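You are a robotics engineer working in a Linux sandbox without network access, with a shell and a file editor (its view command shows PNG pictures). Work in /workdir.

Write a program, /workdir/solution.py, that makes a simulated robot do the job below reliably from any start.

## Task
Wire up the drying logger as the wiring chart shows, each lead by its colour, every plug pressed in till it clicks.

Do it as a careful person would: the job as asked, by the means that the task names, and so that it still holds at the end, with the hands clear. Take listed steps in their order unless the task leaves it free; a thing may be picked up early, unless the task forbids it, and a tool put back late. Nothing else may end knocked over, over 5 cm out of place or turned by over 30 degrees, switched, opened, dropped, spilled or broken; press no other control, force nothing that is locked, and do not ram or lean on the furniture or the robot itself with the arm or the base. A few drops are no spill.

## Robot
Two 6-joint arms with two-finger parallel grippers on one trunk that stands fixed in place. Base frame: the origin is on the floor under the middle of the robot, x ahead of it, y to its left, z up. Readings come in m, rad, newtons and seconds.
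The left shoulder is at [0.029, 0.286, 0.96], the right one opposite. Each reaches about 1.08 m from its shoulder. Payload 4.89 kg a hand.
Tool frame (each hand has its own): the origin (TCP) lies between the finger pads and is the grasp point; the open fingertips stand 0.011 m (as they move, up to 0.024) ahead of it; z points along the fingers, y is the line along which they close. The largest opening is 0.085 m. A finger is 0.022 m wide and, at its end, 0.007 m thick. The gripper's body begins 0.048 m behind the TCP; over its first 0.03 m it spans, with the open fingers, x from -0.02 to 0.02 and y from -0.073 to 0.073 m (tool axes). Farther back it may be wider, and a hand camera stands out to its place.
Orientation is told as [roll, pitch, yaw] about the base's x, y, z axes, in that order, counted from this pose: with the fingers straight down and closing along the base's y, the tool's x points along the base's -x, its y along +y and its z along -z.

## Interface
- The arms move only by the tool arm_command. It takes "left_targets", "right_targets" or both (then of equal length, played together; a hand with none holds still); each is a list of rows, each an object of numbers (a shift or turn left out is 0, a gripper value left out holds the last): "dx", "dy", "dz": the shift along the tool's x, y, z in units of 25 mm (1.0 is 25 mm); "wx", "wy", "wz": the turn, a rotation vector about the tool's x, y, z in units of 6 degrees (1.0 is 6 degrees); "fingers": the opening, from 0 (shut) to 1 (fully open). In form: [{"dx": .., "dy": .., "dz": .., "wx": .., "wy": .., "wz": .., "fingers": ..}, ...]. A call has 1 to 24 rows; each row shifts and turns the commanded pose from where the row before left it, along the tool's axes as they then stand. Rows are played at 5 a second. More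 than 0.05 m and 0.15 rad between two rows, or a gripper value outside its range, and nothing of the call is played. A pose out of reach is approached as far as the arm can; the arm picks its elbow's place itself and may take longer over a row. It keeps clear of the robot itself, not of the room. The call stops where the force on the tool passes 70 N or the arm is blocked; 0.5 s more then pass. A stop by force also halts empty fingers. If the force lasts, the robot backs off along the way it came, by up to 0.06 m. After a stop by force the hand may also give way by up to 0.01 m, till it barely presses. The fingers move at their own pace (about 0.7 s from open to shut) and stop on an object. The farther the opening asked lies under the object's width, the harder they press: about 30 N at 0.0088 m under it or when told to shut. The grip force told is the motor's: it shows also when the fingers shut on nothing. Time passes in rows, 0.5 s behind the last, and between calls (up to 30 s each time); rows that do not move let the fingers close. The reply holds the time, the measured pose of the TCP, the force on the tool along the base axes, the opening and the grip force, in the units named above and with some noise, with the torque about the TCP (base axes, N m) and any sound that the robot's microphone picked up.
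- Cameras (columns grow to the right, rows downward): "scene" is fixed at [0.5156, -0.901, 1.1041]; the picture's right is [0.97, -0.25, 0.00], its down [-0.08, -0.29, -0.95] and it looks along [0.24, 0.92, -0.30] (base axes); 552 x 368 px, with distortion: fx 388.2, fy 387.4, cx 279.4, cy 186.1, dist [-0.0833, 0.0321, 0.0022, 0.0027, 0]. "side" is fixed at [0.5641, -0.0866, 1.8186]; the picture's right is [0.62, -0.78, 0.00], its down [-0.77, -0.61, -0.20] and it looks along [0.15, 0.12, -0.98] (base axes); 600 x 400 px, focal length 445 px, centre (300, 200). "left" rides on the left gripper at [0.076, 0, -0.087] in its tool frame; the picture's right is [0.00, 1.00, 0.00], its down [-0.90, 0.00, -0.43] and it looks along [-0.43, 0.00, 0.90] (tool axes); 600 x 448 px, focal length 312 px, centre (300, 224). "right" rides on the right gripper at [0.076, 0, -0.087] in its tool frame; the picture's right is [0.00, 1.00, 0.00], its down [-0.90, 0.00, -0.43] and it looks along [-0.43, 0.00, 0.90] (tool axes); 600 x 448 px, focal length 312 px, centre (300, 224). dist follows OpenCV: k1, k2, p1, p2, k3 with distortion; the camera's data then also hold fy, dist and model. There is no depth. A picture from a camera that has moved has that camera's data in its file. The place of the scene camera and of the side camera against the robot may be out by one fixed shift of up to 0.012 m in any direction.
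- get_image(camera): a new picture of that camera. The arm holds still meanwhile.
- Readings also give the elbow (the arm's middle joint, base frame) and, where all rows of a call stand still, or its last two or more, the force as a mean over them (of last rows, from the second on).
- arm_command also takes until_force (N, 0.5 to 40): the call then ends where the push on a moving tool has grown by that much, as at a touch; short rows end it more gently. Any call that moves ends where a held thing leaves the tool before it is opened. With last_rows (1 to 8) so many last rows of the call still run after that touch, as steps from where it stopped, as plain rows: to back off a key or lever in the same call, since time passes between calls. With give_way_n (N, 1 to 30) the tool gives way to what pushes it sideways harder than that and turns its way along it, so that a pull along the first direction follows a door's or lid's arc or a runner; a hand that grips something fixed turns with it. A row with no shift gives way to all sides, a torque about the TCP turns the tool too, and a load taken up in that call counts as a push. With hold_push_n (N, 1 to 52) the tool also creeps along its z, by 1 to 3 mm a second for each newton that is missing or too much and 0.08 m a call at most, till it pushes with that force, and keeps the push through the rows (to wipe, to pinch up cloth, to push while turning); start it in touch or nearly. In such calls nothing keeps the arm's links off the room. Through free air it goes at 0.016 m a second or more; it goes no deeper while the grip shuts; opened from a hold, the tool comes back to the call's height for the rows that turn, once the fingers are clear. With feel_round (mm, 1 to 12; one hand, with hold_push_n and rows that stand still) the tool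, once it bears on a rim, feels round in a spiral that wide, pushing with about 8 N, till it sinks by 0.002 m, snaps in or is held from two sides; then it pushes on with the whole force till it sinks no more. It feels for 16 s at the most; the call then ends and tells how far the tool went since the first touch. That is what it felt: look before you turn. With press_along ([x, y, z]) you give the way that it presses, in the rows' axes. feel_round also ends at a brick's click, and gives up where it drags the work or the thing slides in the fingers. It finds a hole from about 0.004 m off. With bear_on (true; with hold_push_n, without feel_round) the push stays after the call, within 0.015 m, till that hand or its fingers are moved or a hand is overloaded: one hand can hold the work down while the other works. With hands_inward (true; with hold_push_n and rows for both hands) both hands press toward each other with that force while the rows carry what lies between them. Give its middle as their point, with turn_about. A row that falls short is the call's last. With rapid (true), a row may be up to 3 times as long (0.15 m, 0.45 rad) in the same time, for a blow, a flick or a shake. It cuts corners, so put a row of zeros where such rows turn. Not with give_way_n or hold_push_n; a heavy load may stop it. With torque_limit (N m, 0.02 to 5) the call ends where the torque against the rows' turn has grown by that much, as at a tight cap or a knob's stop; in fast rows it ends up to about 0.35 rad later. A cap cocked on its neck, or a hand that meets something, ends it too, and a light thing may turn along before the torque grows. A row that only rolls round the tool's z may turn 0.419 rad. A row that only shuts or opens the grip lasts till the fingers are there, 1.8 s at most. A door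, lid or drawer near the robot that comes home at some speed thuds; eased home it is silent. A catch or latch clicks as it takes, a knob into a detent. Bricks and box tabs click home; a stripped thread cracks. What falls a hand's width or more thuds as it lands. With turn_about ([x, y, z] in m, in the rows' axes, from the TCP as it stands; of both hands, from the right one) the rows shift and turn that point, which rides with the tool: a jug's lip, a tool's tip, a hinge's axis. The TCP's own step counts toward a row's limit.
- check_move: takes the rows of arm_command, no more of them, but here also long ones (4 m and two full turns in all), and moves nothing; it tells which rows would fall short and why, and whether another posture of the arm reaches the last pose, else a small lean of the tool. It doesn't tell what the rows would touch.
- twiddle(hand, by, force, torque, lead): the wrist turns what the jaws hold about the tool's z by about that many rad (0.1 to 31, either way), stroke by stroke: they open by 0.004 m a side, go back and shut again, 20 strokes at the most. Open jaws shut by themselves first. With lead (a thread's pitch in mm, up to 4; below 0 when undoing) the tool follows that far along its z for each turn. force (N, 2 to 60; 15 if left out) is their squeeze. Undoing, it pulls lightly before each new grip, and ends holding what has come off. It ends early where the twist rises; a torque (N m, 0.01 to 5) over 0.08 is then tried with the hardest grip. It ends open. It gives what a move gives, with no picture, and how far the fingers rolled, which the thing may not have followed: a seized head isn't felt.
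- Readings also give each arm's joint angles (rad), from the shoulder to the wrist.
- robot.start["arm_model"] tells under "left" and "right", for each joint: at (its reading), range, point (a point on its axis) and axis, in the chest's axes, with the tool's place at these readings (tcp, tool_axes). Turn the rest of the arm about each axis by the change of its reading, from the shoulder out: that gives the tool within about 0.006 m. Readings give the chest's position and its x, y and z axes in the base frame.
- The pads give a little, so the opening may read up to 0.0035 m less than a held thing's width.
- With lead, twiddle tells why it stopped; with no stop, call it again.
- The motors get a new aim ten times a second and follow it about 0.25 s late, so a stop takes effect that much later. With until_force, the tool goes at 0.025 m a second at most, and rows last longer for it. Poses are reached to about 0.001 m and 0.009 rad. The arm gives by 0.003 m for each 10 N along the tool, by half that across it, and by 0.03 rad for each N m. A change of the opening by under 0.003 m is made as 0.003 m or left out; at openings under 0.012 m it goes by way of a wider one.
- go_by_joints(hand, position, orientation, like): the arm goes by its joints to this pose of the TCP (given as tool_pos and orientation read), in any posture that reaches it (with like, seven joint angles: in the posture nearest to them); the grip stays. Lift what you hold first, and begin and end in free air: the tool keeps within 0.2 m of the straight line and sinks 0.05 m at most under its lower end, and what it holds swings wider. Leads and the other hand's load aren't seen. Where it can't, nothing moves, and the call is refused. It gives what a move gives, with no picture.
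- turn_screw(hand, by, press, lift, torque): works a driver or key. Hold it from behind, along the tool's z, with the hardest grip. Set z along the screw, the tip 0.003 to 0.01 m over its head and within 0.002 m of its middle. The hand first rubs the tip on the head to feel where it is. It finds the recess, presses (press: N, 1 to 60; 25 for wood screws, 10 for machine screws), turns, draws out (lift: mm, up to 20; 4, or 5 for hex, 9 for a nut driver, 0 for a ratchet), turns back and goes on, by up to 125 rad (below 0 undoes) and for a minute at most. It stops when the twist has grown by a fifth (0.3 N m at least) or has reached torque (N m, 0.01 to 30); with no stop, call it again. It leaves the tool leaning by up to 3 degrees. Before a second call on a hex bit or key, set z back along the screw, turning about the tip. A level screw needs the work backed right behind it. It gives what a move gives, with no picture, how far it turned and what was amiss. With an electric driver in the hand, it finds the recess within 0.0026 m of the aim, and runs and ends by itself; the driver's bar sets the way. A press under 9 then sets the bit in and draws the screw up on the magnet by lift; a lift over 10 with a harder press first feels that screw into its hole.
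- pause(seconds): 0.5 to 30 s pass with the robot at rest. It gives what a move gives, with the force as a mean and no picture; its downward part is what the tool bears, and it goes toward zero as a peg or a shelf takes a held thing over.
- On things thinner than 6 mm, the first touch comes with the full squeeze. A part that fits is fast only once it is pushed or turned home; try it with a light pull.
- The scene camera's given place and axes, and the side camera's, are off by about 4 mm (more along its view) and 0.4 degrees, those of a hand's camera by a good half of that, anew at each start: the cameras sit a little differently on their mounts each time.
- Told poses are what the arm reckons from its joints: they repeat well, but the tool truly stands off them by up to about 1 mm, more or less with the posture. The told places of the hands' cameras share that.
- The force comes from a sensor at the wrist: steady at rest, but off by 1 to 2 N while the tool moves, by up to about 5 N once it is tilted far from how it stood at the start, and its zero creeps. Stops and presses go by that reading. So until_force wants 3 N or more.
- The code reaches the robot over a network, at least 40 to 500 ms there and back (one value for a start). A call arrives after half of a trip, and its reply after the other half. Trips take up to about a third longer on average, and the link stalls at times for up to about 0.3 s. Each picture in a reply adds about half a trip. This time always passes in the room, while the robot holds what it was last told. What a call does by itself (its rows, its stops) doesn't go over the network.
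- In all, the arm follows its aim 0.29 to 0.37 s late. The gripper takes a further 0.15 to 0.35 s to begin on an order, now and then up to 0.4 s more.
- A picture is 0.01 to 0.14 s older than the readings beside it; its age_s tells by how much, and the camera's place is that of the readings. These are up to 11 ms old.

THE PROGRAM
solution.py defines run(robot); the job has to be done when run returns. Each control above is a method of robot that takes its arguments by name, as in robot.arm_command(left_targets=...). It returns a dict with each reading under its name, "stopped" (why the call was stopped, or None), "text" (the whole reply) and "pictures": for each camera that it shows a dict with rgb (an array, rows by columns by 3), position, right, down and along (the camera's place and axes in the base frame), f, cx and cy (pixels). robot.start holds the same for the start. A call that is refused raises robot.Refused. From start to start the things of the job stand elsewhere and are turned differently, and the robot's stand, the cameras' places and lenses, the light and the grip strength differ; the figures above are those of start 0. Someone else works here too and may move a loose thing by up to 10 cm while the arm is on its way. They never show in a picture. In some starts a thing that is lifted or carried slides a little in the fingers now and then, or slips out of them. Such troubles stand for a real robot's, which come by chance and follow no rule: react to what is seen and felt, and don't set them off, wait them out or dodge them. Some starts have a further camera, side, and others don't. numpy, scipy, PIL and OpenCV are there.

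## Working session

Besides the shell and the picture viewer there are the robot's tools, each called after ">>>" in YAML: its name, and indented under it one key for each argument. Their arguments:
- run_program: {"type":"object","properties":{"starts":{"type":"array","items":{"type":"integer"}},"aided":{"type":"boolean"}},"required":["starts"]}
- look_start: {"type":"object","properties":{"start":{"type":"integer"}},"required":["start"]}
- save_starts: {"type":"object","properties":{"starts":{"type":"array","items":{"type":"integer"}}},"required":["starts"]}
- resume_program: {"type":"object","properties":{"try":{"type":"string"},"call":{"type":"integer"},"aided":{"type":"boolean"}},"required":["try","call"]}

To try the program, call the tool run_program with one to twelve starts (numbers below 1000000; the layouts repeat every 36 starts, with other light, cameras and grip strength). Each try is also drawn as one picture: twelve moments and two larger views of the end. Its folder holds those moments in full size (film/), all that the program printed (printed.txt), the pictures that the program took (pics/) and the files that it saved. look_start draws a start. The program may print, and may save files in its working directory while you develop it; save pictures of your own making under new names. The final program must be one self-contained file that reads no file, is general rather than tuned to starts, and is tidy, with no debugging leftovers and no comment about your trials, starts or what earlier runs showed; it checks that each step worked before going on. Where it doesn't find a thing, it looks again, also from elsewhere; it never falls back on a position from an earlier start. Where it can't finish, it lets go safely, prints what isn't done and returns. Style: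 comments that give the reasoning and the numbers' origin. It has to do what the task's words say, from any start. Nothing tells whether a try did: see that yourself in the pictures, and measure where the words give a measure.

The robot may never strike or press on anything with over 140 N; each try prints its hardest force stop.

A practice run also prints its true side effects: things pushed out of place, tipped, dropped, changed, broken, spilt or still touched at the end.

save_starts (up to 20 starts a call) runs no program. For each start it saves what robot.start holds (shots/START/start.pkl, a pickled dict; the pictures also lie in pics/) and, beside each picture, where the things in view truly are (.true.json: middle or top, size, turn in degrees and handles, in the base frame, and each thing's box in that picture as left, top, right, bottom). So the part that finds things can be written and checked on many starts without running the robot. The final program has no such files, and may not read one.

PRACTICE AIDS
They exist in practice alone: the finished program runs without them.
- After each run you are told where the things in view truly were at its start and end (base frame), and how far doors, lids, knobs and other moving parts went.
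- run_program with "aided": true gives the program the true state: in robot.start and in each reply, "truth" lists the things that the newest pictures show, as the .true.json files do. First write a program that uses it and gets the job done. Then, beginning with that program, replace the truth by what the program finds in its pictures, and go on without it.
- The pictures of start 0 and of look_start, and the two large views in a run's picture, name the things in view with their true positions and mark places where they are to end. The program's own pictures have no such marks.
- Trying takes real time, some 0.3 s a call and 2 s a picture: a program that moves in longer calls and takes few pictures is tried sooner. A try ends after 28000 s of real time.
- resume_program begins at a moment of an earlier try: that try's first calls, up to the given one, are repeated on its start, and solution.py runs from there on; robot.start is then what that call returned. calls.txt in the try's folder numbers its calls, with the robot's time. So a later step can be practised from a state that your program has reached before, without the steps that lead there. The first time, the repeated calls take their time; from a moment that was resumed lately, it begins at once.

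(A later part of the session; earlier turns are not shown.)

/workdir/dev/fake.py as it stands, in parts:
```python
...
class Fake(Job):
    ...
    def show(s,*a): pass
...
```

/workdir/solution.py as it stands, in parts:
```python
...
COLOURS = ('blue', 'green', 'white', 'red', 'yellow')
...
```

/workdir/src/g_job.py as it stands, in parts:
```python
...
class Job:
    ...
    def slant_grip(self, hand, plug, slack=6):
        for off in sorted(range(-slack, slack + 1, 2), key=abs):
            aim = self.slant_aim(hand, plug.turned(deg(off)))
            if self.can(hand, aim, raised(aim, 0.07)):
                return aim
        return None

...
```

```bash
cd /workdir && cat src/d_board.py src/e_leads.py
```

```text
# ---------------------------------------------------------------- the board

# The labelled sockets, measured on the board: metres to the left of the logger's middle, and
# the height of the housing's top over the table.
SOCKETS = {'BOOK': (0.31, 0.0455), 'AIR': (0.195, 0.0455), 'IN 1': (0.095, 0.0495),
           'IN 2': (0.057, 0.0495), 'IN 3': (0.019, 0.0495), 'IN 4': (-0.019, 0.0495),
           'OUT 1': (-0.057, 0.0495), 'OUT 2': (-0.095, 0.0495), 'DRIP': (-0.18, 0.0455),
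           'FAN': (-0.275, 0.0455), 'ALARM': (-0.37, 0.0455)}
TABLE_GUESS = 0.74


def ring_scores(view, points, step):
    """How much each grid point looks like a socket: a 4 mm hole in a brighter 10 mm ring."""
    grey, inside = view.sample(points, view.rgb.mean(axis=2))
    radius = np.hypot(*np.meshgrid(span(0.004, step), span(0.004, step)))
    disc = (radius <= 0.0038).astype(np.float32)
    ring = np.clip((radius - 0.0012) / 0.0014, 0, 1).astype(np.float32)
    ring = (ring - np.average(ring, weights=disc)) * disc
    grey -= grey.mean()
    spread = cv2.filter2D(grey ** 2, -1, disc) - cv2.filter2D(grey, -1, disc) ** 2 / disc.sum()
    # The added 3 grey levels keep mere grain from scoring.
    scores = cv2.filter2D(grey, -1, ring / np.linalg.norm(ring)) / np.sqrt(spread + 9 * disc.sum())
    return scores * cv2.erode(inside.astype(np.uint8), disc.astype(np.uint8), borderValue=0)


def find_ring(view, place, reach):
    """The socket within reach of a place, at that place's height, or None."""
    way = place - view.frame()[0]
    if way[2] > -0.28 * np.linalg.norm(way):  # too flat a view to show a ring
        return None
    step = 0.00025
    offsets = span(reach + 0.004, step)
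    cell, score = peak(ring_scores(view, grid(place, offsets, offsets), step))
    shift = offsets[0] + cell * step
    return place + np.r_[shift, 0] if score > 0.88 and np.abs(shift).max() < reach - step else None


class Board:
    """The row of sockets and the hand cameras' misfits, fitted together to all rings seen."""

    def __init__(self):
        self.pose = None  # x, y of the logger's middle socket line, table height, turn
        self.mount = {hand: np.zeros(6) for hand in SIDE}
        self.sightings = []

    def socket(self, name, pose=None):
        pose = self.pose if pose is None else pose
        left, height = SOCKETS[name]
        return pose[:3] + left * heading(pose[3] + np.pi / 2) + height * UP

    def locate(self, views):
        """Slides the row over the pictures till most sockets fall on rings."""
        step, xs, ys = 0.001, np.arange(0.72, 1.04, 0.001), np.arange(-0.62, 0.62, 0.001)
        points = grid([0, 0, TABLE_GUESS + 0.048], xs, ys)
        rings = np.max([ring_scores(view, points, step) for view in views], axis=0)
        # Widened by the cameras' error, so that both hands' pictures agree.
        rings = cv2.GaussianBlur(cv2.dilate(np.clip(rings - 0.6, 0, 1), np.ones((7, 7))), (0, 0), 1.5)
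        best = 0
        for angle in deg(np.arange(-15, 15.1, 0.4)):
            total = sum(np.roll(rings, -np.round(left * heading(angle + np.pi / 2)[:2] / step).astype(int), (0, 1))
                        for left, _ in SOCKETS.values())
            cell, score = peak(total)
            if score > best:
                best, self.pose = score, np.r_[[xs[0], ys[0]] + cell * step, TABLE_GUESS, angle]
        return best

    def add(self, view, reach):
        for name in SOCKETS:
            ring = find_ring(view, self.socket(name), reach)
            if ring is not None:
                self.sightings.append((view, name, view.project(ring)))

    def fit(self):
        """Priors: a hand camera sits about 2 mm and 0.25 degrees off its told place."""
        prior = np.tile([0.002] * 3 + [0.004] * 3, 2)

        def misfit(x):
            mounts = dict(zip(SIDE, x[4:].reshape(2, 6)))
            errors = [view.project(self.socket(name, x[:4]), mounts[view.hand]) - pixel
                      for view, name, pixel in self.sightings]
            return np.r_[np.ravel(errors) / 0.4, x[4:] / prior]

        start = np.r_[self.pose, self.mount['left'], self.mount['right']]
        x = least_squares(misfit, start, loss='soft_l1', x_scale=0.001).x
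        self.pose = x[:4]
        self.mount['left'][:], self.mount['right'][:] = x[4:].reshape(2, 6)

    @property
    def table(self):
        return self.pose[2]


# ---------------------------------------------------------------- the leads on the table

COLOURS = ('blue', 'green', 'white', 'red', 'yellow')
# A plug, measured in pictures: a six-sided body 28 mm long and 13 mm wide that lies with its axis
# 6 mm over the table, a 14 mm pin ahead of it and a boot behind. The cord is 5 mm thick.
AXIS_HEIGHT = 0.006
TIP = 0.028  # from the body's middle
CELL = 0.001
ON_TOP = 0.25  # a cord shows at least this share of its plugs' colour where nothing lies on it


class Plug:
    """A plug that lies on the table: its body's middle and the way its pin points."""

    def __init__(self, colour, centre, azimuth):
        self.colour, self.centre, self.azimuth = colour, np.array(centre), azimuth

    def turned(self, angle):
        return Plug(self.colour, self.centre, self.azimuth + angle)

    def points(self, along, across):
        return grid(self.centre, along, across, heading(self.azimuth), heading(self.azimuth + np.pi / 2))

    def offset(self, place):
        """How far a place lies ahead of the plug and to its left."""
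        return ((place - self.centre) @ turn(UP, self.azimuth))[:2]


def tints(rgb):
    """How far a colour leans toward each lead's, in grey levels."""
    red, green, blue = np.moveaxis(np.float32(rgb), -1, 0)
    yellow = np.maximum(np.minimum(red, green) - blue, 0)
    return {'blue': np.maximum(blue - np.maximum(red, green), 0),
            'green': np.maximum(green - np.maximum(red, blue), 0),
            'white': np.minimum(np.minimum(red, green), blue) - 0.5 * yellow,
            'red': red - 1.3 * np.maximum(green, blue),  # the factor cancels most of the table's red
            'yellow': yellow}


def disc(width):
    return cv2.getStructuringElement(cv2.MORPH_ELLIPSE, (width, width))


class Table:
    """The table from its front edge up to the board, seen from above, and the leads on it."""

    def __init__(self, views, board, colours):
        self.corner = board.pose[:3] + [-0.284, -0.62, AXIS_HEIGHT]
        points = grid(self.corner, np.arange(0, 0.27, CELL), np.arange(0, 1.2, CELL))
        before_board = (points - board.pose[:3]) @ heading(board.pose[3]) < -0.037
        nearest = np.full(points.shape[:2], np.inf)
        self.maps = {colour: np.zeros(nearest.shape, np.float32) for colour in COLOURS}
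        for view in views:
            rgb, seen = view.sample(points)
            distance = np.linalg.norm(points - view.frame()[0], axis=-1)
            seen &= before_board & ~view.behind_hand(points) & (distance < 0.6)
            if not seen.any():
                continue
            # A median over 5 cm holds the bare table's colour and its glare, but no lead.
            rgb[~seen] = np.median(rgb[seen], axis=0)
            bare = cv2.medianBlur(rgb.astype(np.uint8), 51)
            here, ground, level = tints(rgb), tints(bare), bare.mean(axis=2) + 10
            seen &= distance < nearest
            nearest[seen] = distance[seen]
            for colour in COLOURS:
                self.maps[colour][seen] = (np.maximum(here[colour] - ground[colour], 0) / level)[seen]
        self.plugs = {colour: self.find_plugs(colour) for colour in colours}
        # Each cell goes to the lead that shows most in it, measured against that lead's plugs.
        self.shares = {colour: self.maps[colour] / min([p.level for p in self.plugs.get(colour, [])], default=0.9)
                       for colour in COLOURS}
        most = np.max(list(self.shares.values()), axis=0).clip(min=0.4)
        self.masks = {colour: cv2.morphologyEx(np.uint8(share >= most), cv2.MORPH_OPEN, disc(3))  # drops scratches
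                      for colour, share in self.shares.items()}

    def at(self, image, points, order=1):
        cells = np.moveaxis((points[..., :2] - self.corner[:2]) / CELL, -1, 0)
        return ndimage.map_coordinates(np.float32(image), cells, order=order)

    def find_plugs(self, colour):
        """Up to two plugs of a colour: blobs too thick for a cord, then judged by their shape."""
        thick = cv2.GaussianBlur(cv2.morphologyEx(self.maps[colour], cv2.MORPH_OPEN, disc(7)), (0, 0), 4)
        found = []
        for _ in range(8):
            cell = np.unravel_index(thick.argmax(), thick.shape)
            if thick[cell] < 0.1:
                break
            cv2.circle(thick, (int(cell[1]), int(cell[0])), 13, 0, -1)
            plug = Plug(colour, self.corner + np.r_[cell, 0] * CELL, 0)
            self.fit(plug, span(0.01, 0.002), deg(np.arange(0, 360, 10)))
            self.fit(plug, span(0.003, 0.0005), deg(np.arange(-8, 9, 2)))
            found.append(plug)
        kept = []
        for plug in sorted(found, key=lambda plug: -plug.score):
            same = any((np.abs(other.offset(plug.centre)) < [0.035, 0.009]).all() for other in kept)
            faint = plug.level < max([0.2] + [0.4 * other.level for other in kept])
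            if plug.score > 0.35 * plug.level and not same and not faint:
                kept.append(plug)
        return kept[:2]

    def fit(self, plug, shifts, turns):
        """Moves a plug to where its body and boot are filled and their surroundings are not."""
        poses = np.array(list(itertools.product(shifts, shifts, turns))) + np.r_[plug.centre[:2], plug.azimuth]

        def mean(along, across):  # in mm from the body's middle
            spots = np.add.outer(along, 1j * np.array(across)).ravel() / 1000
            places = (poses[:, 0] + 1j * poses[:, 1])[:, None] + np.exp(1j * poses[:, 2:]) * spots
            return self.at(self.maps[plug.colour], np.dstack([places.real, places.imag])).mean(axis=1)

        body = np.array([mean(np.linspace(2, 14, 5) * u, [3.5 * v, 5 * v]) for u in (-1, 1) for v in (-1, 1)])
        boot = mean([-18, -21, -24, -27], [-1, 1])
        flanks = np.array([mean(np.linspace(-12, 12, 5), [8 * v, 10 * v]) for v in (-1, 1)])
        ends = (mean([16, 18, 20], [-4.5, 4.5]) + mean([-17, -19, -22, -26], [-6, 6])) / 2
        best = (body.mean(axis=0) + 0.3 * boot - 0.5 * flanks.mean(axis=0) - 0.5 * ends).argmax()
        plug.centre[:2], plug.azimuth = poses[best, :2], wrap(poses[best, 2])
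        plug.level = body[:, best].mean()
        plug.score = min(body[:, best].min(), 1.5 * boot[best]) - (flanks[:, best].min() + ends[best]) / 2

    def refine(self, plug, view):
        """Centres a plug on its outline in one close view."""
        lengthwise = span(0.022, 0.0005), [-0.0052, -0.0046, 0.0046, 0.0052]  # beside pin and boot
        crosswise = span(0.009, 0.001), span(0.0095, 0.0005)
        for spots, angle in [(lengthwise, 0), (crosswise, np.pi / 2)] * 2:
            points, way = plug.points(*spots), heading(plug.azimuth + angle)
            filled = np.clip((self.at(self.maps[plug.colour], points) / plug.level - 0.25) / 0.3, 1e-9, 1)
            plug.centre += way * np.average((points - plug.centre) @ way, weights=filled)
        # The outline's ends are those of the body's top, which a slanting view shifts.
        ray, way = plug.centre - view.frame()[0], heading(plug.azimuth)
        plug.centre += way * 0.003 * (ray @ way) / ray[2]

    def uppermost(self, colour):
        """Where no other loose lead lies on a lead."""
        others = np.max([share for other, share in self.shares.items() if other != colour], axis=0)
        on_top = np.uint8(self.shares[colour] - 0.4 * others > ON_TOP)  # blur lets a covered cord shine through
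        for plug in self.plugs[colour]:  # glare may bleach a plug's top
            cv2.circle(on_top, self.cell(plug.centre)[::-1], 8, 1, -1)
        for wired in set(COLOURS) - set(self.plugs):  # a wired cord only hangs in the way
            on_top |= cv2.dilate(self.masks[wired], disc(7)) & cv2.dilate(on_top, disc(25))
        return on_top

    def cell(self, place):
        return tuple(np.clip((place - self.corner)[:2] / CELL, 0, np.array(self.maps['red'].shape) - 1).astype(int).tolist())

    def is_free(self, colour):
        """Whether no other lead lies on a lead between its plugs."""
        on_top = self.uppermost(colour)
        on_top[0] = 1  # a loop may hang over the front edge
        parts = ndimage.label(on_top, np.ones((3, 3)))[0]
        first, second = (parts[self.cell(plug.centre)] for plug in self.plugs[colour])
        return first == second

    def leg(self, plug):
        """The places along a cord from its plug up to where it passes under another lead."""
        on_top = self.uppermost(plug.colour)
        reached = np.zeros_like(on_top)
        reached[self.cell(plug.centre)] = 1
        places = [plug.centre]
        while True:
            front = cv2.dilate(reached, np.ones((3, 3))) & on_top & ~reached
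            if not front.any():
                return np.array(places)
            places.append(self.corner + np.r_[np.argwhere(front).mean(axis=0), 0] * CELL)
            reached |= front

    def centroid(self, colour):
        return self.corner + np.r_[ndimage.center_of_mass(self.masks[colour]), 0] * CELL

    def crowding(self, plug, along, across=(-0.02, 0.02)):
        """Square millimetres of cords and other plugs beside a stretch of a plug."""
        across = np.arange(*across, CELL) + CELL / 2
        points = plug.points(np.arange(*along, CELL), across)
        # Seen at a slant, the plug's own body may look up to 22 mm wide.
        return sum(self.at(mask, points)[:, np.abs(across) > (0.011 if colour == plug.colour else 0.005)].sum()
                   for colour, mask in self.masks.items())

    def clutter(self, plug, reach):
        """Square millimetres of other leads round a plug."""
        points = plug.points(span(reach + 0.005, CELL), span(reach, CELL))
        return sum(self.at(mask, points).sum() for colour, mask in self.masks.items() if colour != plug.colour)
```

```bash
cd /workdir && sed -n 1,420p src/g_job.py
```

```text
# ---------------------------------------------------------------- the job

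# The wiring chart: the sockets of each lead.
CHART = {'green': {'left': 'BOOK', 'right': 'IN 1'}, 'blue': {'left': 'AIR', 'right': 'IN 4'},
         'white': {'left': 'IN 3', 'right': 'DRIP'}, 'yellow': {'left': 'OUT 1', 'right': 'FAN'},
         'red': {'left': 'OUT 2', 'right': 'ALARM'}}
LEAN = deg(45)
PIN = np.array([np.sin(LEAN), 0., np.cos(LEAN)])
CORNER = np.array([-0.011, 0., 0.0235])
HEEL = np.array([0.011, 0., 0.024])
FINGERTIP = np.array([0., 0., 0.0235])
GRIP_BACK = 0.008
GRIPPED = (-0.014, -0.002)
PICK_OPENING = 0.024
SAFE = 0.2
HANG = 0.45


class Trouble(Exception):
    """A step did not work."""


class Job:
    def __init__(self, robot):
        self.robot, self.arms, self.board = robot, Arms(robot), Board()
        self.held, self.taken_at, self.entered, self.plugged = {}, {}, set(), set()
        self.tries = dict.fromkeys(COLOURS, 0)

    def open_sockets(self, colour):
        return {hand: name for hand, name in CHART[colour].items() if name not in self.plugged}

    # ---- moving

    def fits_room(self, posture):
        x, y, z = (posture.centres[1:] - self.board.pose[:3]).T
        r = posture.radii[1:]
        beside = (x + r > -0.42) & (np.abs(y + 0.022) + r > 0.58)
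        table = (x + r > -0.3) & (z - r < 0.002)
        modules = (x + r > 0.03) & (z - r < 0.12)
        return posture.reachable() and not (beside | table | modules).any()

    def can(self, hand, *aims):
        return all(self.fits_room(Posture(hand, aim)) for aim in aims)

    def move(self, *legs, **options):
        if not self.arms.go(*legs, **options):
            raise Trouble(f"a move was stopped: {self.arms.reading['stopped']}")
        self.check_grips()

    def check_grips(self):
        for hand in self.held:
            if not self.holds_plug(hand):
                raise Trouble(f'the {hand} hand has no plug')

    def holds_plug(self, hand):
        return 0.0105 < self.arms.opening(hand) < 0.0145

    def travel(self, goals, **options):
        """Goes up, across and down: both hands at once where they keep apart, else in turn."""
        def legs(hands):
            height = self.board.table + SAFE
            return [{h: raised(aims[h], max(height - aims[h][2], 0)) for h in hands} for aims in (self.arms.aim, goals)
                    ] + [{h: goals[h] for h in hands}]

        def gap(route):
            steps = self.arms.path(route)[1:]
            return min([0.02] + [Posture('left', s['left']).gap(Posture('right', s['right'])) for s in steps])

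        route = legs(goals)
        if gap(route) < 0.02:
            route = max([route] + [sum((legs([h]) for h in order), []) for order in itertools.permutations(goals)], key=gap)
            if gap(route) < 0:
                raise Trouble("the arms are in each other's way")
        self.move(*route, **options)

    def parking(self, hand):
        s = SIDE[hand]
        return np.r_[self.board.pose[:3] + [-0.11, 0.42 * s - 0.022, 0.45], deg(10) * s, deg(20), deg(120) * s]

    def make_way(self, goal, hand):
        """Takes one hand to a goal while the other goes out of its way."""
        self.travel({hand: goal, OTHER[hand]: self.parking(OTHER[hand])}, fingers=PICK_OPENING)

    # ---- looking

    def look(self, hand):
        picture = self.robot.get_image(camera=hand)['pictures'][hand]
        return View(hand, picture, self.arms.pose(hand), self.board.mount[hand])

    def survey(self):
        def both(x, y, z, azimuth, lean, roll):
            return {hand: np.array([x, y * s, z, deg(azimuth) * s, deg(lean), deg(roll) * s]) for hand, s in SIDE.items()}

        views = []
        for aim in [(0.73, 0.22, 1.05, 0, 0, 0), (0.83, 0.28, 0.93, 0, 0, 0), (0.80, 0.13, 0.93, -20, 25, 0),
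                    (0.80, 0.16, 0.87, 0, 45, 0)]:
            self.move(both(*aim), fingers=PICK_OPENING)
            views += [self.look(hand) for hand in SIDE]
        self.move(both(0.76, 0.2, 0.95, 0, 45, 0), both(0.76, 0.2, 0.95, 5, 45, 180), both(0.80, 0.14, 0.85, 0, 45, 180))
        views += [self.look(hand) for hand in SIDE]
        score = self.board.locate(views[:4])
        for view in views:
            self.board.add(view, 0.009)
        self.board.fit()
        log('board', self.board.pose, 'score', score, len(self.board.sightings), len({name for _, name, _ in self.board.sightings}))

    def overview(self):
        views = []
        for ahead, aside in ((-0.165, 0.22), (-0.11, 0.33), (-0.13, 0.13)):
            self.travel({hand: np.r_[self.board.pose[:3] + [ahead, aside * s - 0.03, 0.29], 0, 0, 0]
                         for hand, s in SIDE.items()}, fingers=PICK_OPENING)
            views += [self.look(hand) for hand in SIDE]
            empty = {name for name in self.plugged for view in views[-2:]
                     if find_ring(view, self.board.socket(name), 0.002) is not None}
            if empty: log('EMPTY', empty)
            self.plugged -= empty
            loose = [colour for colour in COLOURS if self.open_sockets(colour)]
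            self.table = Table(views, self.board, loose)
            if all(len(self.table.plugs[colour]) >= len(self.open_sockets(colour)) for colour in loose):
                break

    def sight(self, hand, plug, reach):
        """Finds a plug again from close by; gives it and the table as seen from there."""
        view = self.look(hand)
        table = Table([view], self.board, [plug.colour])
        for seen in sorted(table.plugs[plug.colour], key=lambda p: np.linalg.norm(p.centre - plug.centre)):
            if np.linalg.norm(seen.centre - plug.centre) < reach:
                table.refine(seen, view)
                return seen, table
        raise Trouble(f'a {plug.colour} plug is not where it was')

    # ---- planning grips

    def slant_aim(self, hand, plug):
        corner = np.r_[plug.centre[:2], self.board.table] - GRIP_BACK * heading(plug.azimuth)
        return aim_at(corner, plug.azimuth, LEAN, np.pi * SIDE[hand], CORNER)

    def slant_grip(self, hand, plug, slack=6):
        for off in sorted(range(-slack, slack + 1, 2), key=abs):
            aim = self.slant_aim(hand, plug.turned(deg(off)))
            if self.can(hand, aim, raised(aim, 0.07)):
                return aim
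        return None

    def top_grip(self, hand, plug, goal):
        """Aims that take a plug from straight above and put it down at a goal, or None."""
        options = []
        for flip in range(-2, 3):
            aims = [aim_at(np.r_[p.centre[:2], self.board.table + 0.001], 0, 0,
                           flip * np.pi - plug.azimuth - wrap(p.azimuth - plug.azimuth), FINGERTIP) for p in (plug, goal)]
            if all(self.can(hand, aim, raised(aim, 0.07)) for aim in aims):
                options.append(aims)
        return min(options, key=lambda aims: abs(aims[0][5]) + abs(aims[1][5]), default=None)

    def mover(self, plug, goal):
        """The hand that can shift a plug to a goal, the nearer one first, or None."""
        hands = sorted(SIDE, key=lambda hand: -SIDE[hand] * (plug.centre[1] + goal.centre[1]))
        return next((hand for hand in hands if self.top_grip(hand, plug, goal)), None)

    def better_place(self, hand, plug, partner):
        """The nearest clear place where a hand takes a plug with ease, on its side of the partner."""
        options = []
        for ahead, aside, azimuth in itertools.product(np.arange(-0.18, -0.08, 0.02), span(0.3, 0.02), deg(span(30, 10))):
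            goal = Plug(plug.colour, [self.board.pose[0] + ahead, plug.centre[1] + aside, plug.centre[2]], azimuth)
            way = goal.centre - partner
            if way[1] * SIDE[hand] > 0.045 and np.linalg.norm(way) < 0.24:
                options.append((np.linalg.norm(goal.centre - plug.centre) / 0.1 + abs(wrap(azimuth - plug.azimuth)) / deg(60)
                                + self.table.clutter(goal, 0.027) / 20, goal))
        for _, goal in sorted(options, key=lambda option: option[0]):
            if all(self.slant_grip(hand, goal.turned(deg(off)), 0) is not None for off in (-12, 12)) and self.mover(plug, goal):
                return goal
        return None

    def free_places(self, colour):
        """Where a lead is laid down: its left and its right plug, in easy reach of both hands."""
        def pair(y):
            return {hand: Plug(colour, self.board.pose[:3] + [-0.12, y + 0.085 * s, AXIS_HEIGHT], 0) for hand, s in SIDE.items()}
        return pair(min(span(0.12, 0.02) - self.board.pose[1],
                        key=lambda y: sum(self.table.clutter(p, 0.04) for p in pair(y).values()) + 300 * abs(y)))

    # ---- picking up and putting down

    def close_up(self, hand, plug):
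        """The aim from which a hand looks at a plug: a feasible slant, drawn back and up."""
        aim = self.slant_grip(hand, plug, 90)
        if aim is None:
            raise Trouble(f'a {plug.colour} plug is out of reach')
        return raised(aim, 0.06) - np.r_[0.07 * heading(aim[3]), 0, 0, 0]

    def take_from_above(self, hand, plug, goal):
        """Grips a plug from straight above; gives the aim that puts it down at the goal."""
        take, put = self.top_grip(hand, plug, goal)
        # The camera rides 76 mm along the tool's x; from here it sees the plug clear of the fingers.
        self.make_way(raised(take, 0.08) - np.r_[0.035 * axes_of(take)[:, 0], 0, 0, 0], hand)
        plug, table = self.sight(hand, plug, 0.02)
        # The grip goes off centre where that keeps the fingers, 7 mm thick, off the plug's neighbours.
        aside = min(span(0.004, 0.002), key=lambda aside: 1000 * abs(aside) + sum(
            table.crowding(plug, (-0.011, 0.011), (aside + edge, aside + edge + 0.009)) for edge in (-0.02, 0.011)))
        plug.centre += aside * heading(plug.azimuth + np.pi / 2)
        take, put = self.top_grip(hand, plug, goal) or (take, put)
        self.move({hand: raised(take, 0.018)}, pace=0.025)
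        self.arms.go({hand: take}, pace=0.002, until_force=6)
        log('  top grip', aside, 'height', self.arms.point(hand, FINGERTIP)[2] - self.board.table)
        self.close(hand, FINGERTIP)
        return put

    def close(self, hand, tip):
        self.arms.grip([hand], 0)
        if not self.holds_plug(hand):
            log('  width', self.arms.opening(hand))
            self.arms.grip([hand], PICK_OPENING)
            raise Trouble(f'the {hand} hand missed its plug')
        self.held[hand], self.taken_at[hand] = tip, self.arms.aim[hand]

    def set_down(self, aims, *legs):
        self.move(*legs, {hand: raised(aim, 0.018) for hand, aim in aims.items()}, pace=0.02)
        for hand, aim in aims.items():
            self.arms.go({hand: raised(aim, 0.001)}, pace=0.003, until_force=5)
        self.let_go(list(aims))
        self.move({hand: raised(aim, 0.07) for hand, aim in aims.items()}, pace=0.02)

    def let_go(self, hands):
        self.arms.grip(hands, PICK_OPENING)
        for hand in hands:
            self.held.pop(hand, None)
            self.entered.discard(hand)

    def shift(self, plug, goal):
        hand = self.mover(plug, goal)
        log('shift', hand, plug, '->', goal)
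        put = self.take_from_above(hand, plug, goal)
        self.set_down({hand: put}, {hand: raised(self.arms.aim[hand], 0.025)}, {hand: raised(put, 0.025)})

    def lay_out(self, hand, put, side):
        """Lifts a lead by one plug till it hangs free and lays it down as a U, the pins ahead."""
        def at(ahead, aside, height):
            return {hand: put + [ahead, -side * aside, height, 0, 0, 0]}
        self.move({hand: raised(self.arms.aim[hand], self.board.table + HANG - self.arms.aim[hand][2])}, pace=0.025)
        self.move(at(0.05, 0.11, HANG), pace=0.025)
        self.robot.pause(seconds=1.5)
        self.set_down({hand: put}, at(0.04, 0.11, 0.40), at(-0.05, 0.11, 0.33), at(-0.13, 0.11, 0.24), at(-0.13, 0, 0.14))

    def pull_free(self, plug):
        side = 'left' if plug.offset(self.table.centroid(plug.colour))[1] < 0 else 'right'
        goal = self.free_places(plug.colour)[side]
        hand = self.mover(plug, goal)
        log('pull free', hand, plug, side)
        if hand is None:
            raise Trouble(f'a {plug.colour} plug is out of reach')
        self.lay_out(hand, self.take_from_above(hand, plug, goal), SIDE[side])

    def pick(self, hand, plug, table):
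        arms = self.arms
        aim = self.slant_grip(hand, plug)
        if aim is None or table.crowding(plug, GRIPPED) > 30:
            raise Trouble(f'a {plug.colour} plug lies badly')
        self.move({hand: raised(aim, 0.02)}, pace=0.025)
        arms.go({hand: raised(aim, 0.004)}, pace=0.004, until_force=6)
        arms.nudge(hand, [0, 0, -0.009], pace=0.001, until_force=4)
        floor = arms.point(hand, CORNER)[2]
        log('pick', hand, plug, 'floor %.1f' % (1000 * (floor - self.board.table)))
        floor = np.clip(floor, self.board.table - 0.0015, self.board.table + 0.0015)
        arms.go({hand: raised(aim, floor - self.board.table + 0.0006)})
        place, axes = arms.pose(hand)
        self.close(hand, axes.T @ (np.r_[plug.centre[:2], floor + AXIS_HEIGHT] - place) * [1, 0, 1] + TIP * PIN)
        self.move({hand: raised(aim, 0.03)}, pace=0.012)

    def make_room(self, hand, plug, aims, apart):
        """Moves the hand that holds a plug so far aside that the other has room for its aims."""
        other, s, now = OTHER[hand], SIDE[hand], self.arms.aim[hand]
        postures = [Posture(other, raised(aim, height)) for aim in aims for height in (0, 0.06, 0.12, 0.18)]
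        corner = now[:3] + axes_of(now) @ CORNER
        options = [] if apart else [(0, now)]
        for dx, dy, azimuth, roll in itertools.product((-0.04, 0, 0.04), np.arange(0, 0.25, 0.02), deg(span(45, 15)),
                                                       deg([180, 160, 140])):
            place = np.r_[corner[:2] + [dx, dy * s], self.board.table + 0.035]
            if apart < np.linalg.norm(place - plug.centre) < 0.31 and place[0] < self.board.pose[0] - 0.07:
                cost = np.hypot(dx, dy) / 0.1 + 0.25 * abs(azimuth - now[3]) + 0.15 * (np.pi - roll) + 0.01
                options.append((cost, aim_at(place, azimuth, LEAN, roll * s, CORNER)))
        for cost, aim in sorted(options, key=lambda option: option[0]):
            posture = Posture(hand, aim)
            if self.fits_room(posture) and all(posture.gap(p) > (0.035 if cost else 0.012) for p in postures):
                if cost:
                    log('make room', hand, np.round(aim - now, 2))
                    self.move({hand: aim}, pace=0.015)
                return cost > 0
        raise Trouble('the hands have no room side by side')

    def take_first(self, hand, plug):
        self.make_way(self.close_up(hand, plug), hand)
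        self.pick(hand, *self.sight(hand, plug, 0.02))

    def take_second(self, hand, plug):
        first, table = OTHER[hand], None
        for _ in range(8):
            # Pulling the first plug aside turns the second one's pin outward, which suits its hand.
            turned_in = table and self.slant_grip(hand, plug) is None and plug.azimuth * SIDE[hand] < 0
            apart = np.linalg.norm(self.arms.point(first, CORNER) - plug.centre) + 0.03 if turned_in else 0
            watch = self.close_up(hand, plug)
            moved = self.make_room(first, plug, [watch, self.slant_grip(hand, plug, 90)], apart)
            if table and not moved:
                return self.pick(hand, plug, table)
            (self.move if table else self.travel)({hand: watch})
            plug, table = self.sight(hand, plug, 0.08)
        raise Trouble('the hands have no room side by side')

    # ---- plugging in

    def turning_aims(self, middle):
        x, z = self.board.pose[0], self.board.table + SAFE
        ready = {h: np.array([x - 0.12, middle + 0.12 * SIDE[h], z, 0, LEAN, deg(140) * SIDE[h]]) for h in self.held}
        rolled = {h: np.array([x - 0.1, middle + 0.14 * SIDE[h], z, deg(-10) * SIDE[h], LEAN, 0]) for h in self.held}
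        return ready, rolled

    def lifted(self):
        return {h: np.r_[self.arms.aim[h][:2], self.board.table + SAFE, self.arms.aim[h][3:]] for h in self.held}

    def over(self, hand, place):
        return aim_at(place, deg(-10) * SIDE[hand], LEAN, 0, self.held[hand])

    def carry(self, colour):
        """Brings the held plugs over their sockets; gives the sockets' places as seen from there."""
        sockets = {hand: self.board.socket(name) for hand, name in CHART[colour].items()}
        self.move(self.lifted(), *self.turning_aims(np.mean([socket[1] for socket in sockets.values()])),
                  {hand: self.over(hand, sockets[hand] + 0.08 * UP) for hand in self.held}, pace=0.025)
        for hand in self.held:
            ring = find_ring(self.look(hand), sockets[hand], 0.003)
            log('ring', hand, None if ring is None else np.round((ring - sockets[hand]) * 1000, 1))
            if ring is not None:
                sockets[hand] = ring
        self.move({hand: self.over(hand, sockets[hand] + 0.02 * UP) for hand in self.held}, pace=0.02)
        return sockets

    def depth(self, hand, socket):
        return (socket - self.arms.point(hand, self.held[hand]))[2]

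    def push(self, hand, socket, depth, force, pace=0.001):
        """Pushes a plug down, to a depth or a force at the most; gives the depth reached."""
        self.arms.nudge(hand, (self.depth(hand, socket) - depth) * UP, pace=pace, until_force=force)
        log('  push', hand, force, np.round((self.arms.point(hand, self.held[hand]) - socket) * 1000, 1), self.arms.force(hand)[2], self.arms.reading.get('heard') or '')
        self.check_grips()
        return self.depth(hand, socket)

    def enter(self, hand, socket):
        """Feels a pin into its hole."""
        frame = turn(UP, self.arms.aim[hand][3])
        # A touch beside the hole tells how far the plug really stands out of the fingers.
        self.move({hand: self.over(hand, socket + frame @ [0, 0.004, 0.014])}, pace=0.02)
        self.held[hand] = self.held[hand] - self.push(hand, socket, 0.012, 5, 0.0015) * PIN
        for ahead, aside in [(0, 0), (-2, 0), (2, 0), (-4, 0), (4, 0), (0, 2), (0, -2), (-6, 0), (6, 0), (-8, 0), (8, 0)]:
            clear = raised(self.arms.aim[hand], max(self.depth(hand, socket) + 0.003, 0))
            self.move({hand: clear}, {hand: self.over(hand, socket + frame @ [ahead, aside, 3] / 1000)}, pace=0.004)
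            depth = self.push(hand, socket, 0.01, 5)
            # A plug that leans jams in the hole's mouth, but it turns easily between the pads: the
            # hand goes sideways till the plug stands upright and sinks.
            for way in np.array([0] * 2 + [1] * 9 + [-1] * 16) * (-1 if ahead > 0 else 1):
                if not 0.0008 < depth < 0.006:
                    break
                if way:
                    log('  rock', way)
                    self.arms.nudge(hand, 0.002 * way * frame[:, 0], until_force=10)
                depth = self.push(hand, socket, 0.011, 11)
            if depth >= 0.006:
                self.entered.add(hand)
                return
        raise Trouble('a plug did not find its hole')

    def press_home(self, hand, socket):
        """Presses an entered plug in till it clicks, and lets go of it."""
        arms = self.arms
        clicked = False
        for force in (20, 30, 40):
            room = (arms.point(hand, HEEL) - socket)[2] - 0.001
            if not clicked and room > 0.001:
                self.push(hand, socket, self.depth(hand, socket) + room + 0.0002 * force, force, 0.002)
                clicked = arms.snapped()
        self.let_go([hand])
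        if not clicked:
            # The pads slide on the body: bear on its shoulder instead, with the fingers round the boot.
            above = aim_at(socket + 0.04 * UP - 0.0005 * heading(arms.aim[hand][3]), *arms.aim[hand][3:], HEEL)
            self.move({hand: np.r_[arms.aim[hand][:2], above[2:]]}, {hand: above}, pace=0.005)
            arms.grip([hand], 0.0085)
            arms.nudge(hand, -0.022 * UP, until_force=40)
            clicked = arms.snapped() or clicked
            log('  SHOULDER', hand, np.round((arms.point(hand, HEEL) - socket) * 1000, 1), arms.force(hand), arms.opening(hand), arms.reading.get('heard'))
            self.move({hand: above}, pace=0.005)
            arms.grip([hand], PICK_OPENING)
        return clicked

    def back_off(self, hands):
        back = {h: self.arms.aim[h] - np.r_[0.06 * axes_of(self.arms.aim[h])[:, 2], 0, 0, 0] for h in hands}
        self.move(back, pace=0.012)
        self.move({h: aim + [-0.08, 0, 0.1, 0, 0, 0] for h, aim in back.items()}, pace=0.025)

    def wire(self, plugs):
        """Plugs in the plugs of one lead, given as {hand: plug} in the order of picking."""
        for take, (hand, plug) in zip((self.take_first, self.take_second), plugs.items()):
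            take(hand, plug)
        sockets = self.carry(plug.colour)
        for hand in plugs:
            self.enter(hand, sockets[hand])
        for hand in plugs:
            if not self.press_home(hand, sockets[hand]):
                log('NO CLICK', hand)
            self.plugged.add(CHART[plug.colour][hand])
        self.back_off(plugs)

    def recover(self, colour):
        """Puts whatever the hands still hold back on the table."""
        arms = self.arms
        empty = [hand for hand in self.held if not self.holds_plug(hand)]
        if empty:
            self.let_go(empty)
        for hand in list(self.entered):
            self.entered.discard(hand)
            self.move({hand: raised(arms.aim[hand], 0.03)}, pace=0.004)
        places = self.free_places(colour)
        if len(self.held) == 2:
```

```bash
cd /workdir && sed -n 421,900p src/g_job.py; cat dev/aided.py
```

```text
            up = self.lifted()
            ready, rolled = self.turning_aims(np.mean([aim[1] for aim in up.values()]))
            puts = {hand: self.slant_aim(hand, places[hand]) for hand in SIDE}
            self.set_down(puts, up, *([rolled] if abs(up['left'][5]) < deg(90) else []), ready,
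                          {hand: put + [-0.1, 0, 0.15, 0, 0, 0] for hand, put in puts.items()})
        for hand in list(self.held):
            self.travel({OTHER[hand]: self.parking(OTHER[hand])})
            if arms.aim[hand][2] < self.board.table + 0.07 or arms.aim[hand][4] == 0:
                self.set_down({hand: self.taken_at[hand]})
            else:
                self.lay_out(hand, self.slant_aim(hand, places[hand]), SIDE[hand])

    # ---- deciding

    def ends(self, colour):
        """A lead's loose plugs by hand; seen along its U, the left plug is the left hand's."""
        plugs, hands = self.table.plugs[colour], list(self.open_sockets(colour))
        if len(hands) == len(plugs) == 2:
            chord, bulge = plugs[1].centre - plugs[0].centre, self.table.centroid(colour) - plugs[0].centre
            if abs(chord[1]) > 0.04:
                plugs = plugs[::1 if chord[1] < 0 else -1]
            else:
                plugs = plugs[::1 if np.cross(chord, bulge)[2] < 0 else -1]
        return dict(zip(hands, plugs))

    def faults(self, colour):
        """How badly each loose plug of a lead lies for its hand; 0 where it can be picked."""
        ends = self.ends(colour)
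        middle = np.mean([plug.centre[1] for plug in ends.values()])
        order = sorted(ends, key=lambda hand: SIDE[hand] * middle)  # the hand that has to reach across first
        if abs(middle) < 0.08 and (self.slant_grip(order[0], ends[order[0]], 2) is None or self.tries[colour] % 2):
            order.reverse()
        faults = {}
        for hand in order:
            plug = ends[hand]
            crowding = self.table.crowding(plug, GRIPPED)
            # Only the first plug must be in reach as it lies; pulling on it turns the second.
            out_of_reach = self.slant_grip(hand, plug, 2 if hand == order[0] else 60) is None
            faults[hand] = (crowding > 15) * (1 + 15 / (crowding + 1)) + out_of_reach + max(abs(plug.azimuth) - deg(60), 0)
        return faults

    def crossings(self, colours):
        """Shifts that undo a crossing, the one nearest to the plugs first.

        The upper lead's plug goes over the lower one's plug and down on its other side.
        """
        legs = {plug: self.table.leg(plug) for colour in colours for plug in self.table.plugs[colour]}
        options = []
        for (upper, leg), (lower, lower_leg) in itertools.permutations(legs.items(), 2):
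            misses = np.linalg.norm(leg - lower_leg[-1], axis=1)
            if upper.colour != lower.colour and misses.min() < 0.009:
                side = -np.sign(lower.offset(upper.centre)[1])
                goals = [Plug(upper.colour, place, lower.azimuth)
                         for place in lower.points(span(0.05, 0.01), side * np.arange(0.024, 0.045, 0.003)).reshape(-1, 3)
                         if place[0] < self.board.pose[0] - 0.07]
                length = np.linalg.norm(upper.centre - leg[misses.argmin()])
                goals.sort(key=lambda goal: self.table.clutter(goal, 0.022) / 1000
                           + abs(np.linalg.norm(goal.centre - lower_leg[-1]) - length))
                options += [(misses.argmin() + len(lower_leg), upper, goal) for goal in goals[:1] if self.mover(upper, goal)]
        return [option[1:] for option in sorted(options, key=lambda option: option[0])]

    def decide(self):
        """The next thing to do, as a colour and an action: wire a lead if one lies well, else tidy."""
        table = self.table
        whole = [colour for colour, plugs in table.plugs.items() if len(plugs) >= len(self.open_sockets(colour))]
        covered = [colour for colour in whole if len(self.open_sockets(colour)) == 2 and not table.is_free(colour)]
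        faults = {colour: self.faults(colour) for colour in whole if colour not in covered}
        log('plugs', table.plugs, 'covered', covered, 'faults', {c: {h[0]: round(float(f), 1) for h, f in v.items()} for c, v in faults.items()})
        # Leads near the board go first, since wired cords come to hang over that strip.
        for colour in sorted(faults, key=lambda c: any(faults[c].values()) + 0.3 * self.tries[c] - table.plugs[c][0].centre[0]):
            ends, fault = self.ends(colour), faults[colour]
            if not any(fault.values()):
                return colour, lambda: self.wire({hand: ends[hand] for hand in fault})
            for hand in sorted((hand for hand in fault if fault[hand]), key=fault.get, reverse=True):
                other = OTHER[hand]
                goal = self.better_place(hand, ends[hand], ends[other].centre if other in ends
                                         else self.board.socket(CHART[colour][other]))
                if goal:
                    return colour, lambda: self.shift(ends[hand], goal)
        for plug, goal in self.crossings(covered):
            if self.tries[plug.colour] < 3:
                return plug.colour, lambda: self.shift(plug, goal)
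        plugs = [plug for colour, some in table.plugs.items() for plug in some if len(self.open_sockets(colour)) == 2]
        if not plugs:
            return None, None
        plug = min(plugs, key=lambda p: table.crowding(p, (-0.012, 0.012)) + 40 * self.tries[p.colour])
        return plug.colour, lambda: self.pull_free(plug)

    def step(self):
        colour, action = self.decide()
        if colour is None:
            return
        self.tries[colour] += 1
        for _ in range(5):
            try:
                return action()
            except Trouble as trouble:
                log('TROUBLE', colour, trouble)
                self.show('trouble')
                action = lambda: self.recover(colour)

    def do(self):
        self.survey()
        for _ in range(self.rounds):
            self.overview()
            if not self.table.plugs:
                break
            self.step()
        self.travel({hand: self.parking(hand) for hand in SIDE})

import pickle, traceback, time
np.set_printoptions(precision=4, suppress=True, linewidth=250)
_LOG = open('log.txt', 'w')
def log(*a): print(*a, file=_LOG, flush=True)
Plug.__repr__ = lambda p: f'{p.colour[0]}({p.centre[0]:.4f},{p.centre[1]:.4f})@{np.degrees(p.azimuth):.0f}'
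def as_plug(t): return Plug(t['name'][:-5], np.array(t['centre']) - 0.002 * heading(deg(t['yaw'] + 90)), wrap(deg(t['yaw'] + 90)))
class Spy:
    def __init__(self, robot): self.r = robot; self.n = 0; self.start = robot.start; self.Refused = robot.Refused; self.last = {}
    def __getattr__(self, name):
        def f(**k):
            self.n += 1
            r = getattr(self.r, name)(**k)
            if name == 'get_image': self.last = r
            elif (r['stopped'] and 'as was asked' not in r['stopped']) or r.get('heard') not in (None, 'snap'): log(f'   [{self.n}] {r.get("clock")} stopped', (r['stopped'] or '')[:110], 'heard', r.get('heard'), r['left_gripper_width'], r['right_gripper_width'])
            return r
        return f
class Dev(Job):
    records = []
    def truth(self): return [t for t in self.robot.last.get('truth', []) if 'plug' in t['name']]
    def look(self, hand):
        v = super().look(hand)
        self.records.append((self.robot.n, hand, self.robot.last['pictures'][hand], self.arms.pose(hand), self.robot.last.get('truth'), dict(self.held)))
        for h in self.held:
            tip = self.arms.point(h, self.held[h]); axes = self.arms.pose(h)[1]
            way = axes @ np.array([.7071, 0, .7071])
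            if self.truth():
                t = min(self.truth(), key=lambda t: np.linalg.norm(t['centre'] - tip + 0.026 * way))
                d = t['centre'] - tip + 0.026 * way
                if h == hand: log(f'   [{self.robot.n}] inhand', h, 'along %.1f across %.1f side %.1f' % (1000 * d @ way, 1000 * d @ np.cross(axes[:, 1], way), 1000 * d @ axes[:, 1]), 'tilt', t['tilt'], t['yaw'])
        return v
    rounds = 12; test_shoulder = False
    def sight(self, hand, plug, reach):
        p, table = super().sight(hand, plug, reach)
        e = ''
        if self.truth():
            t = min(self.truth(), key=lambda t: np.linalg.norm(t['centre'] - p.centre)); tilt = t['tilt']
            if abs(wrap(deg(t['yaw'] + 90) - p.azimuth)) > 2: t = dict(t, yaw=t['yaw'] + 180)
            t = as_plug(t)
            e = np.round(t.offset(p.centre) * 1000, 1), round(np.degrees(wrap(p.azimuth - t.azimuth))), tilt
        log(f'   [{self.robot.n}] sight', hand, p, 'crowd %.0f' % table.crowding(p, GRIPPED), 'score %.2f/%.2f' % (p.score / p.level, p.level), 'err', *e)
        return p, table
    def step(self):
        log(f'--- step at call {self.robot.n}, clock', self.arms.reading['clock']); super().step()
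    def show(self, name):
        cam = 'side' if 'side' in self.robot.start['pictures'] else 'scene'
        r = self.robot.get_image(camera=cam)
        cv2.imwrite(f's{self.robot.n:03d}_{name}.png', r['pictures'][cam]['rgb'][..., ::-1])
def run(robot):
    j = Dev(Spy(robot))
    try:
        j.do()
    except Exception:
        log(traceback.format_exc())
    log('plugged', len(j.plugged), j.tries, j.arms.reading['clock']); print('plugged', len(j.plugged), j.tries)
    j.show('end')
    pickle.dump((j.board.pose, j.board.mount, j.records), open('records.pkl', 'wb'))
```

```bash
cd /workdir && cat dev/fake.py | head -150; ls runs; ls runs/015* | head
```

```text
"""Kinematic stand-in: checks reach, room and arm gaps along all paths for all layouts."""
import glob, json, sys, pickle
for f in sorted(glob.glob('/workdir/src/*.py')): exec(open(f).read())
np.set_printoptions(precision=3, suppress=True, linewidth=200)
VERB='-v' in sys.argv
def log(*a):
    if VERB or 'TROUBLE' in str(a[0]): print(*a)
Plug.__repr__ = lambda p: f'{p.colour[0]}({p.centre[0]:.3f},{p.centre[1]:.3f})@{np.degrees(p.azimuth):.0f}'
class FakeArms(Arms):
    def __init__(s, start, job):
        s.job=job; s.aim={h:np.r_[start[h+'_tool_pos'],0,0,0] for h in SIDE}; s.w={h:.085 for h in SIDE}; s.reading={'stopped':None,'clock':0}; s.worst=(1,''); s.bad=set(); s.rows=0
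    def pose(s,h): return s.aim[h][:3].copy(), axes_of(s.aim[h])
    def force(s,h): return np.zeros(3)
    def opening(s,h): return s.w[h]
    def snapped(s): return True
    def grip(s,hands,o):
        for h in hands: s.w[h]=o or .0128
    def nudge(s,h,shift,**k): s.aim[h]=s.aim[h]+np.r_[np.array(shift)*(.44 if shift[2]>-.01 else .78),0,0,0]
    def go(s,*legs,pace=.04,**k):
        steps=s.path(legs); fr=sys._getframe(1); names=[]; s.rows+=len(s.path(legs,pace))+4
        while fr and len(names)<4: names.append(fr.f_code.co_name); fr=fr.f_back
        tag='<'.join(n for n in names if n!='move')
        for st in steps[1:]:
            P={h:Posture(h,st[h]) for h in SIDE}
            g=P['left'].gap(P['right'])
            if g<s.worst[0]: s.worst=(round(g,3),tag)
            for h in SIDE:
                if not P[h].reachable(): s.bad.add((tag,h,'reach' if P[h].stretch>.805 else 'bend' if P[h].bend<.3 else 'roll'))
                elif not s.job.fits_room(P[h]) and 'enter' not in tag and 'back_off' not in tag and not ('carry' in tag and st[h][2]<.9): s.bad.add((tag,h,'room'))
        s.aim=steps[-1]; return True
class FakeTable:
    def __init__(s,plugs): s.plugs=plugs
    def is_free(s,c): return True
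    def crowding(s,*a): return 0
    def clutter(s,*a): return 0
    def centroid(s,c): return np.mean([p.centre-0.1*heading(p.azimuth) for p in s.plugs[c]],0)
class R:
    def pause(s,**k): pass
class Fake(Job):
    def __init__(s,n,jit):
        start=pickle.load(open(f'/workdir/shots/{n}/start.pkl','rb'))
        t=json.load(open(glob.glob(f'/workdir/shots/{n}/pics/*scene*.true.json')[0])); t=t if isinstance(t,list) else t.get('things',t)
        s.robot=R(); s.board=Board(); s.board.pose=np.array([.886,-.03 if n==0 else .022,.74,0]); s.arms=FakeArms(start,s)
        s.held, s.taken_at, s.entered, s.plugged = {}, {}, set(), set(); s.rounds=12; s.test_shoulder=False; s.tries=dict.fromkeys(COLOURS,0); s.rng=np.random.default_rng(n+jit)
        s.P={}
        for c in COLOURS:
            d=np.r_[s.rng.uniform(-.05,0),s.rng.uniform(-.09,.09),0]*(jit>0)
            s.P[c]=[Plug(c,np.array(x['centre'])+d,wrap(deg(x['yaw']+90))) for x in t if x['name']==c+' plug']
            for p in s.P[c]: p.centre[0]=max(p.centre[0],.66)
        s.shifts=0; s.lay=0
    def survey(s): s.arms.aim={h:np.array([.8,.14*k,.85,0,LEAN,np.pi*k]) for h,k in SIDE.items()}
    def overview(s):
        s.travel({hand: np.r_[s.board.pose[:3] + [-.165, .22 * k - 0.03, 0.29], 0, 0, 0] for hand, k in SIDE.items()})
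        s.table=FakeTable({c:s.P[c] for c in COLOURS if s.open_sockets(c)})
    def enter(s,hand,socket): s.move({hand:s.over(hand,socket-0.009*UP)})
    def shift(s,plug,goal):
        super().shift(plug,goal); plug.centre,plug.azimuth=goal.centre,goal.azimuth; s.shifts+=1
    def lay_out(s,hand,put,side):
        super().lay_out(hand,put,side); s.lay+=1; s.P[s.cur]=list(s.free_places(s.cur).values())
    def sight(s,hand,plug,reach):
        s.cur=plug.colour
        p=Plug(plug.colour,plug.centre,plug.azimuth)
        if OTHER[hand] in s.held:
            q=min(s.P[p.colour],key=lambda q:np.linalg.norm(q.centre-p.centre))
            p.azimuth=q.azimuth+(deg(85)*SIDE[hand]-q.azimuth)*(1-np.exp(-max(np.linalg.norm(s.arms.point(OTHER[hand],CORNER)-p.centre)-.06,0)/.16))
        return p, s.table
    def look(s,h): return None
    def spy(s,*a): pass
    def show(s,*a): pass
find_ring=lambda *a:None
if __name__=='__main__':
    jit=int(sys.argv[1]); ns=[int(a) for a in sys.argv[2:] if a!='-v'] or range(36)
    import collections; bad=collections.Counter(); out=[]
    for n in ns:
        j=Fake(n,jit); j.do()
        for b in j.arms.bad: bad[b]+=1
        if j.arms.worst[0]<.012 or len(j.plugged)<10 or j.lay: print(n,'wired',len(j.plugged),'shifts',j.shifts,'lay',j.lay,'gap',j.arms.worst)
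        out.append((j.shifts,j.arms.rows))
    print(np.mean(out,0)); [print(k,v) for k,v in bad.items()]
003_start0
004_start0
005_start0
006_start0
007_start0
008_start19
008_start2
008_start28
008_start3
008_start34
008_start35
009_start4
010_start38
010_start39
010_start46
010_start54
010_start55
010_start60
010_start62
010_start66
010_start70
010_start71
011_start55
012_start55
013_start55
014_start55
015_start38
015_start62
015_start71
runs/015_start38:
calls.txt
film
film.png
log.txt
pics
printed.txt
records.pkl
s150_end.png
solution.py
```

```bash
cd /workdir && python - <<'E'
import re
p='src/g_job.py'; s=open(p).read()
s=s.replace("        self.tries = dict.fromkeys(COLOURS, 0)\n","        self.tries, self.mishaps = dict.fromkeys(COLOURS, 0), dict.fromkeys(COLOURS, 0)\n")
s=s.replace("""            # Only the first plug must be in reach as it lies; pulling on it turns the second.
            out_of_reach = self.slant_grip(hand, plug, 2 if hand == order[0] else 60) is None
""","""            # As a rule only the first plug must be in reach as it lies; pulling on it turns the second.
            out_of_reach = self.slant_grip(hand, plug, 2 if hand == order[0] or self.mishaps[colour] else 60) is None
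""")
s=s.replace("""                self.show('trouble')
""","""                self.show('trouble')
                self.mishaps[colour] += 1
""")
s=s.replace("self.tries[colour] % 2):","self.mishaps[colour] % 3 == 2):")
open(p,'w').write(s)
p='dev/fake.py'; s=open(p).read()
s=s.replace("s.tries=dict.fromkeys(COLOURS,0);","s.tries=dict.fromkeys(COLOURS,0); s.mishaps=dict.fromkeys(COLOURS,0);")
open(p,'w').write(s)
E
sed -i 's/rounds = 12;/rounds = 16;/' dev/aided.py
python dev/fake.py 0; cat src/*.py dev/aided.py > solution.py
```

```text
TROUBLE yellow a yellow plug lies badly
TROUBLE yellow a yellow plug lies badly
29 wired 10 shifts 1 lay 0 gap (np.float64(0.009), 'pick<take_second<wire')
TROUBLE yellow a yellow plug lies badly
[   1.194 1503.667]
('travel<make_way<take_first', 'left', 'reach') 2
('travel<overview<do', 'left', 'reach') 1
```

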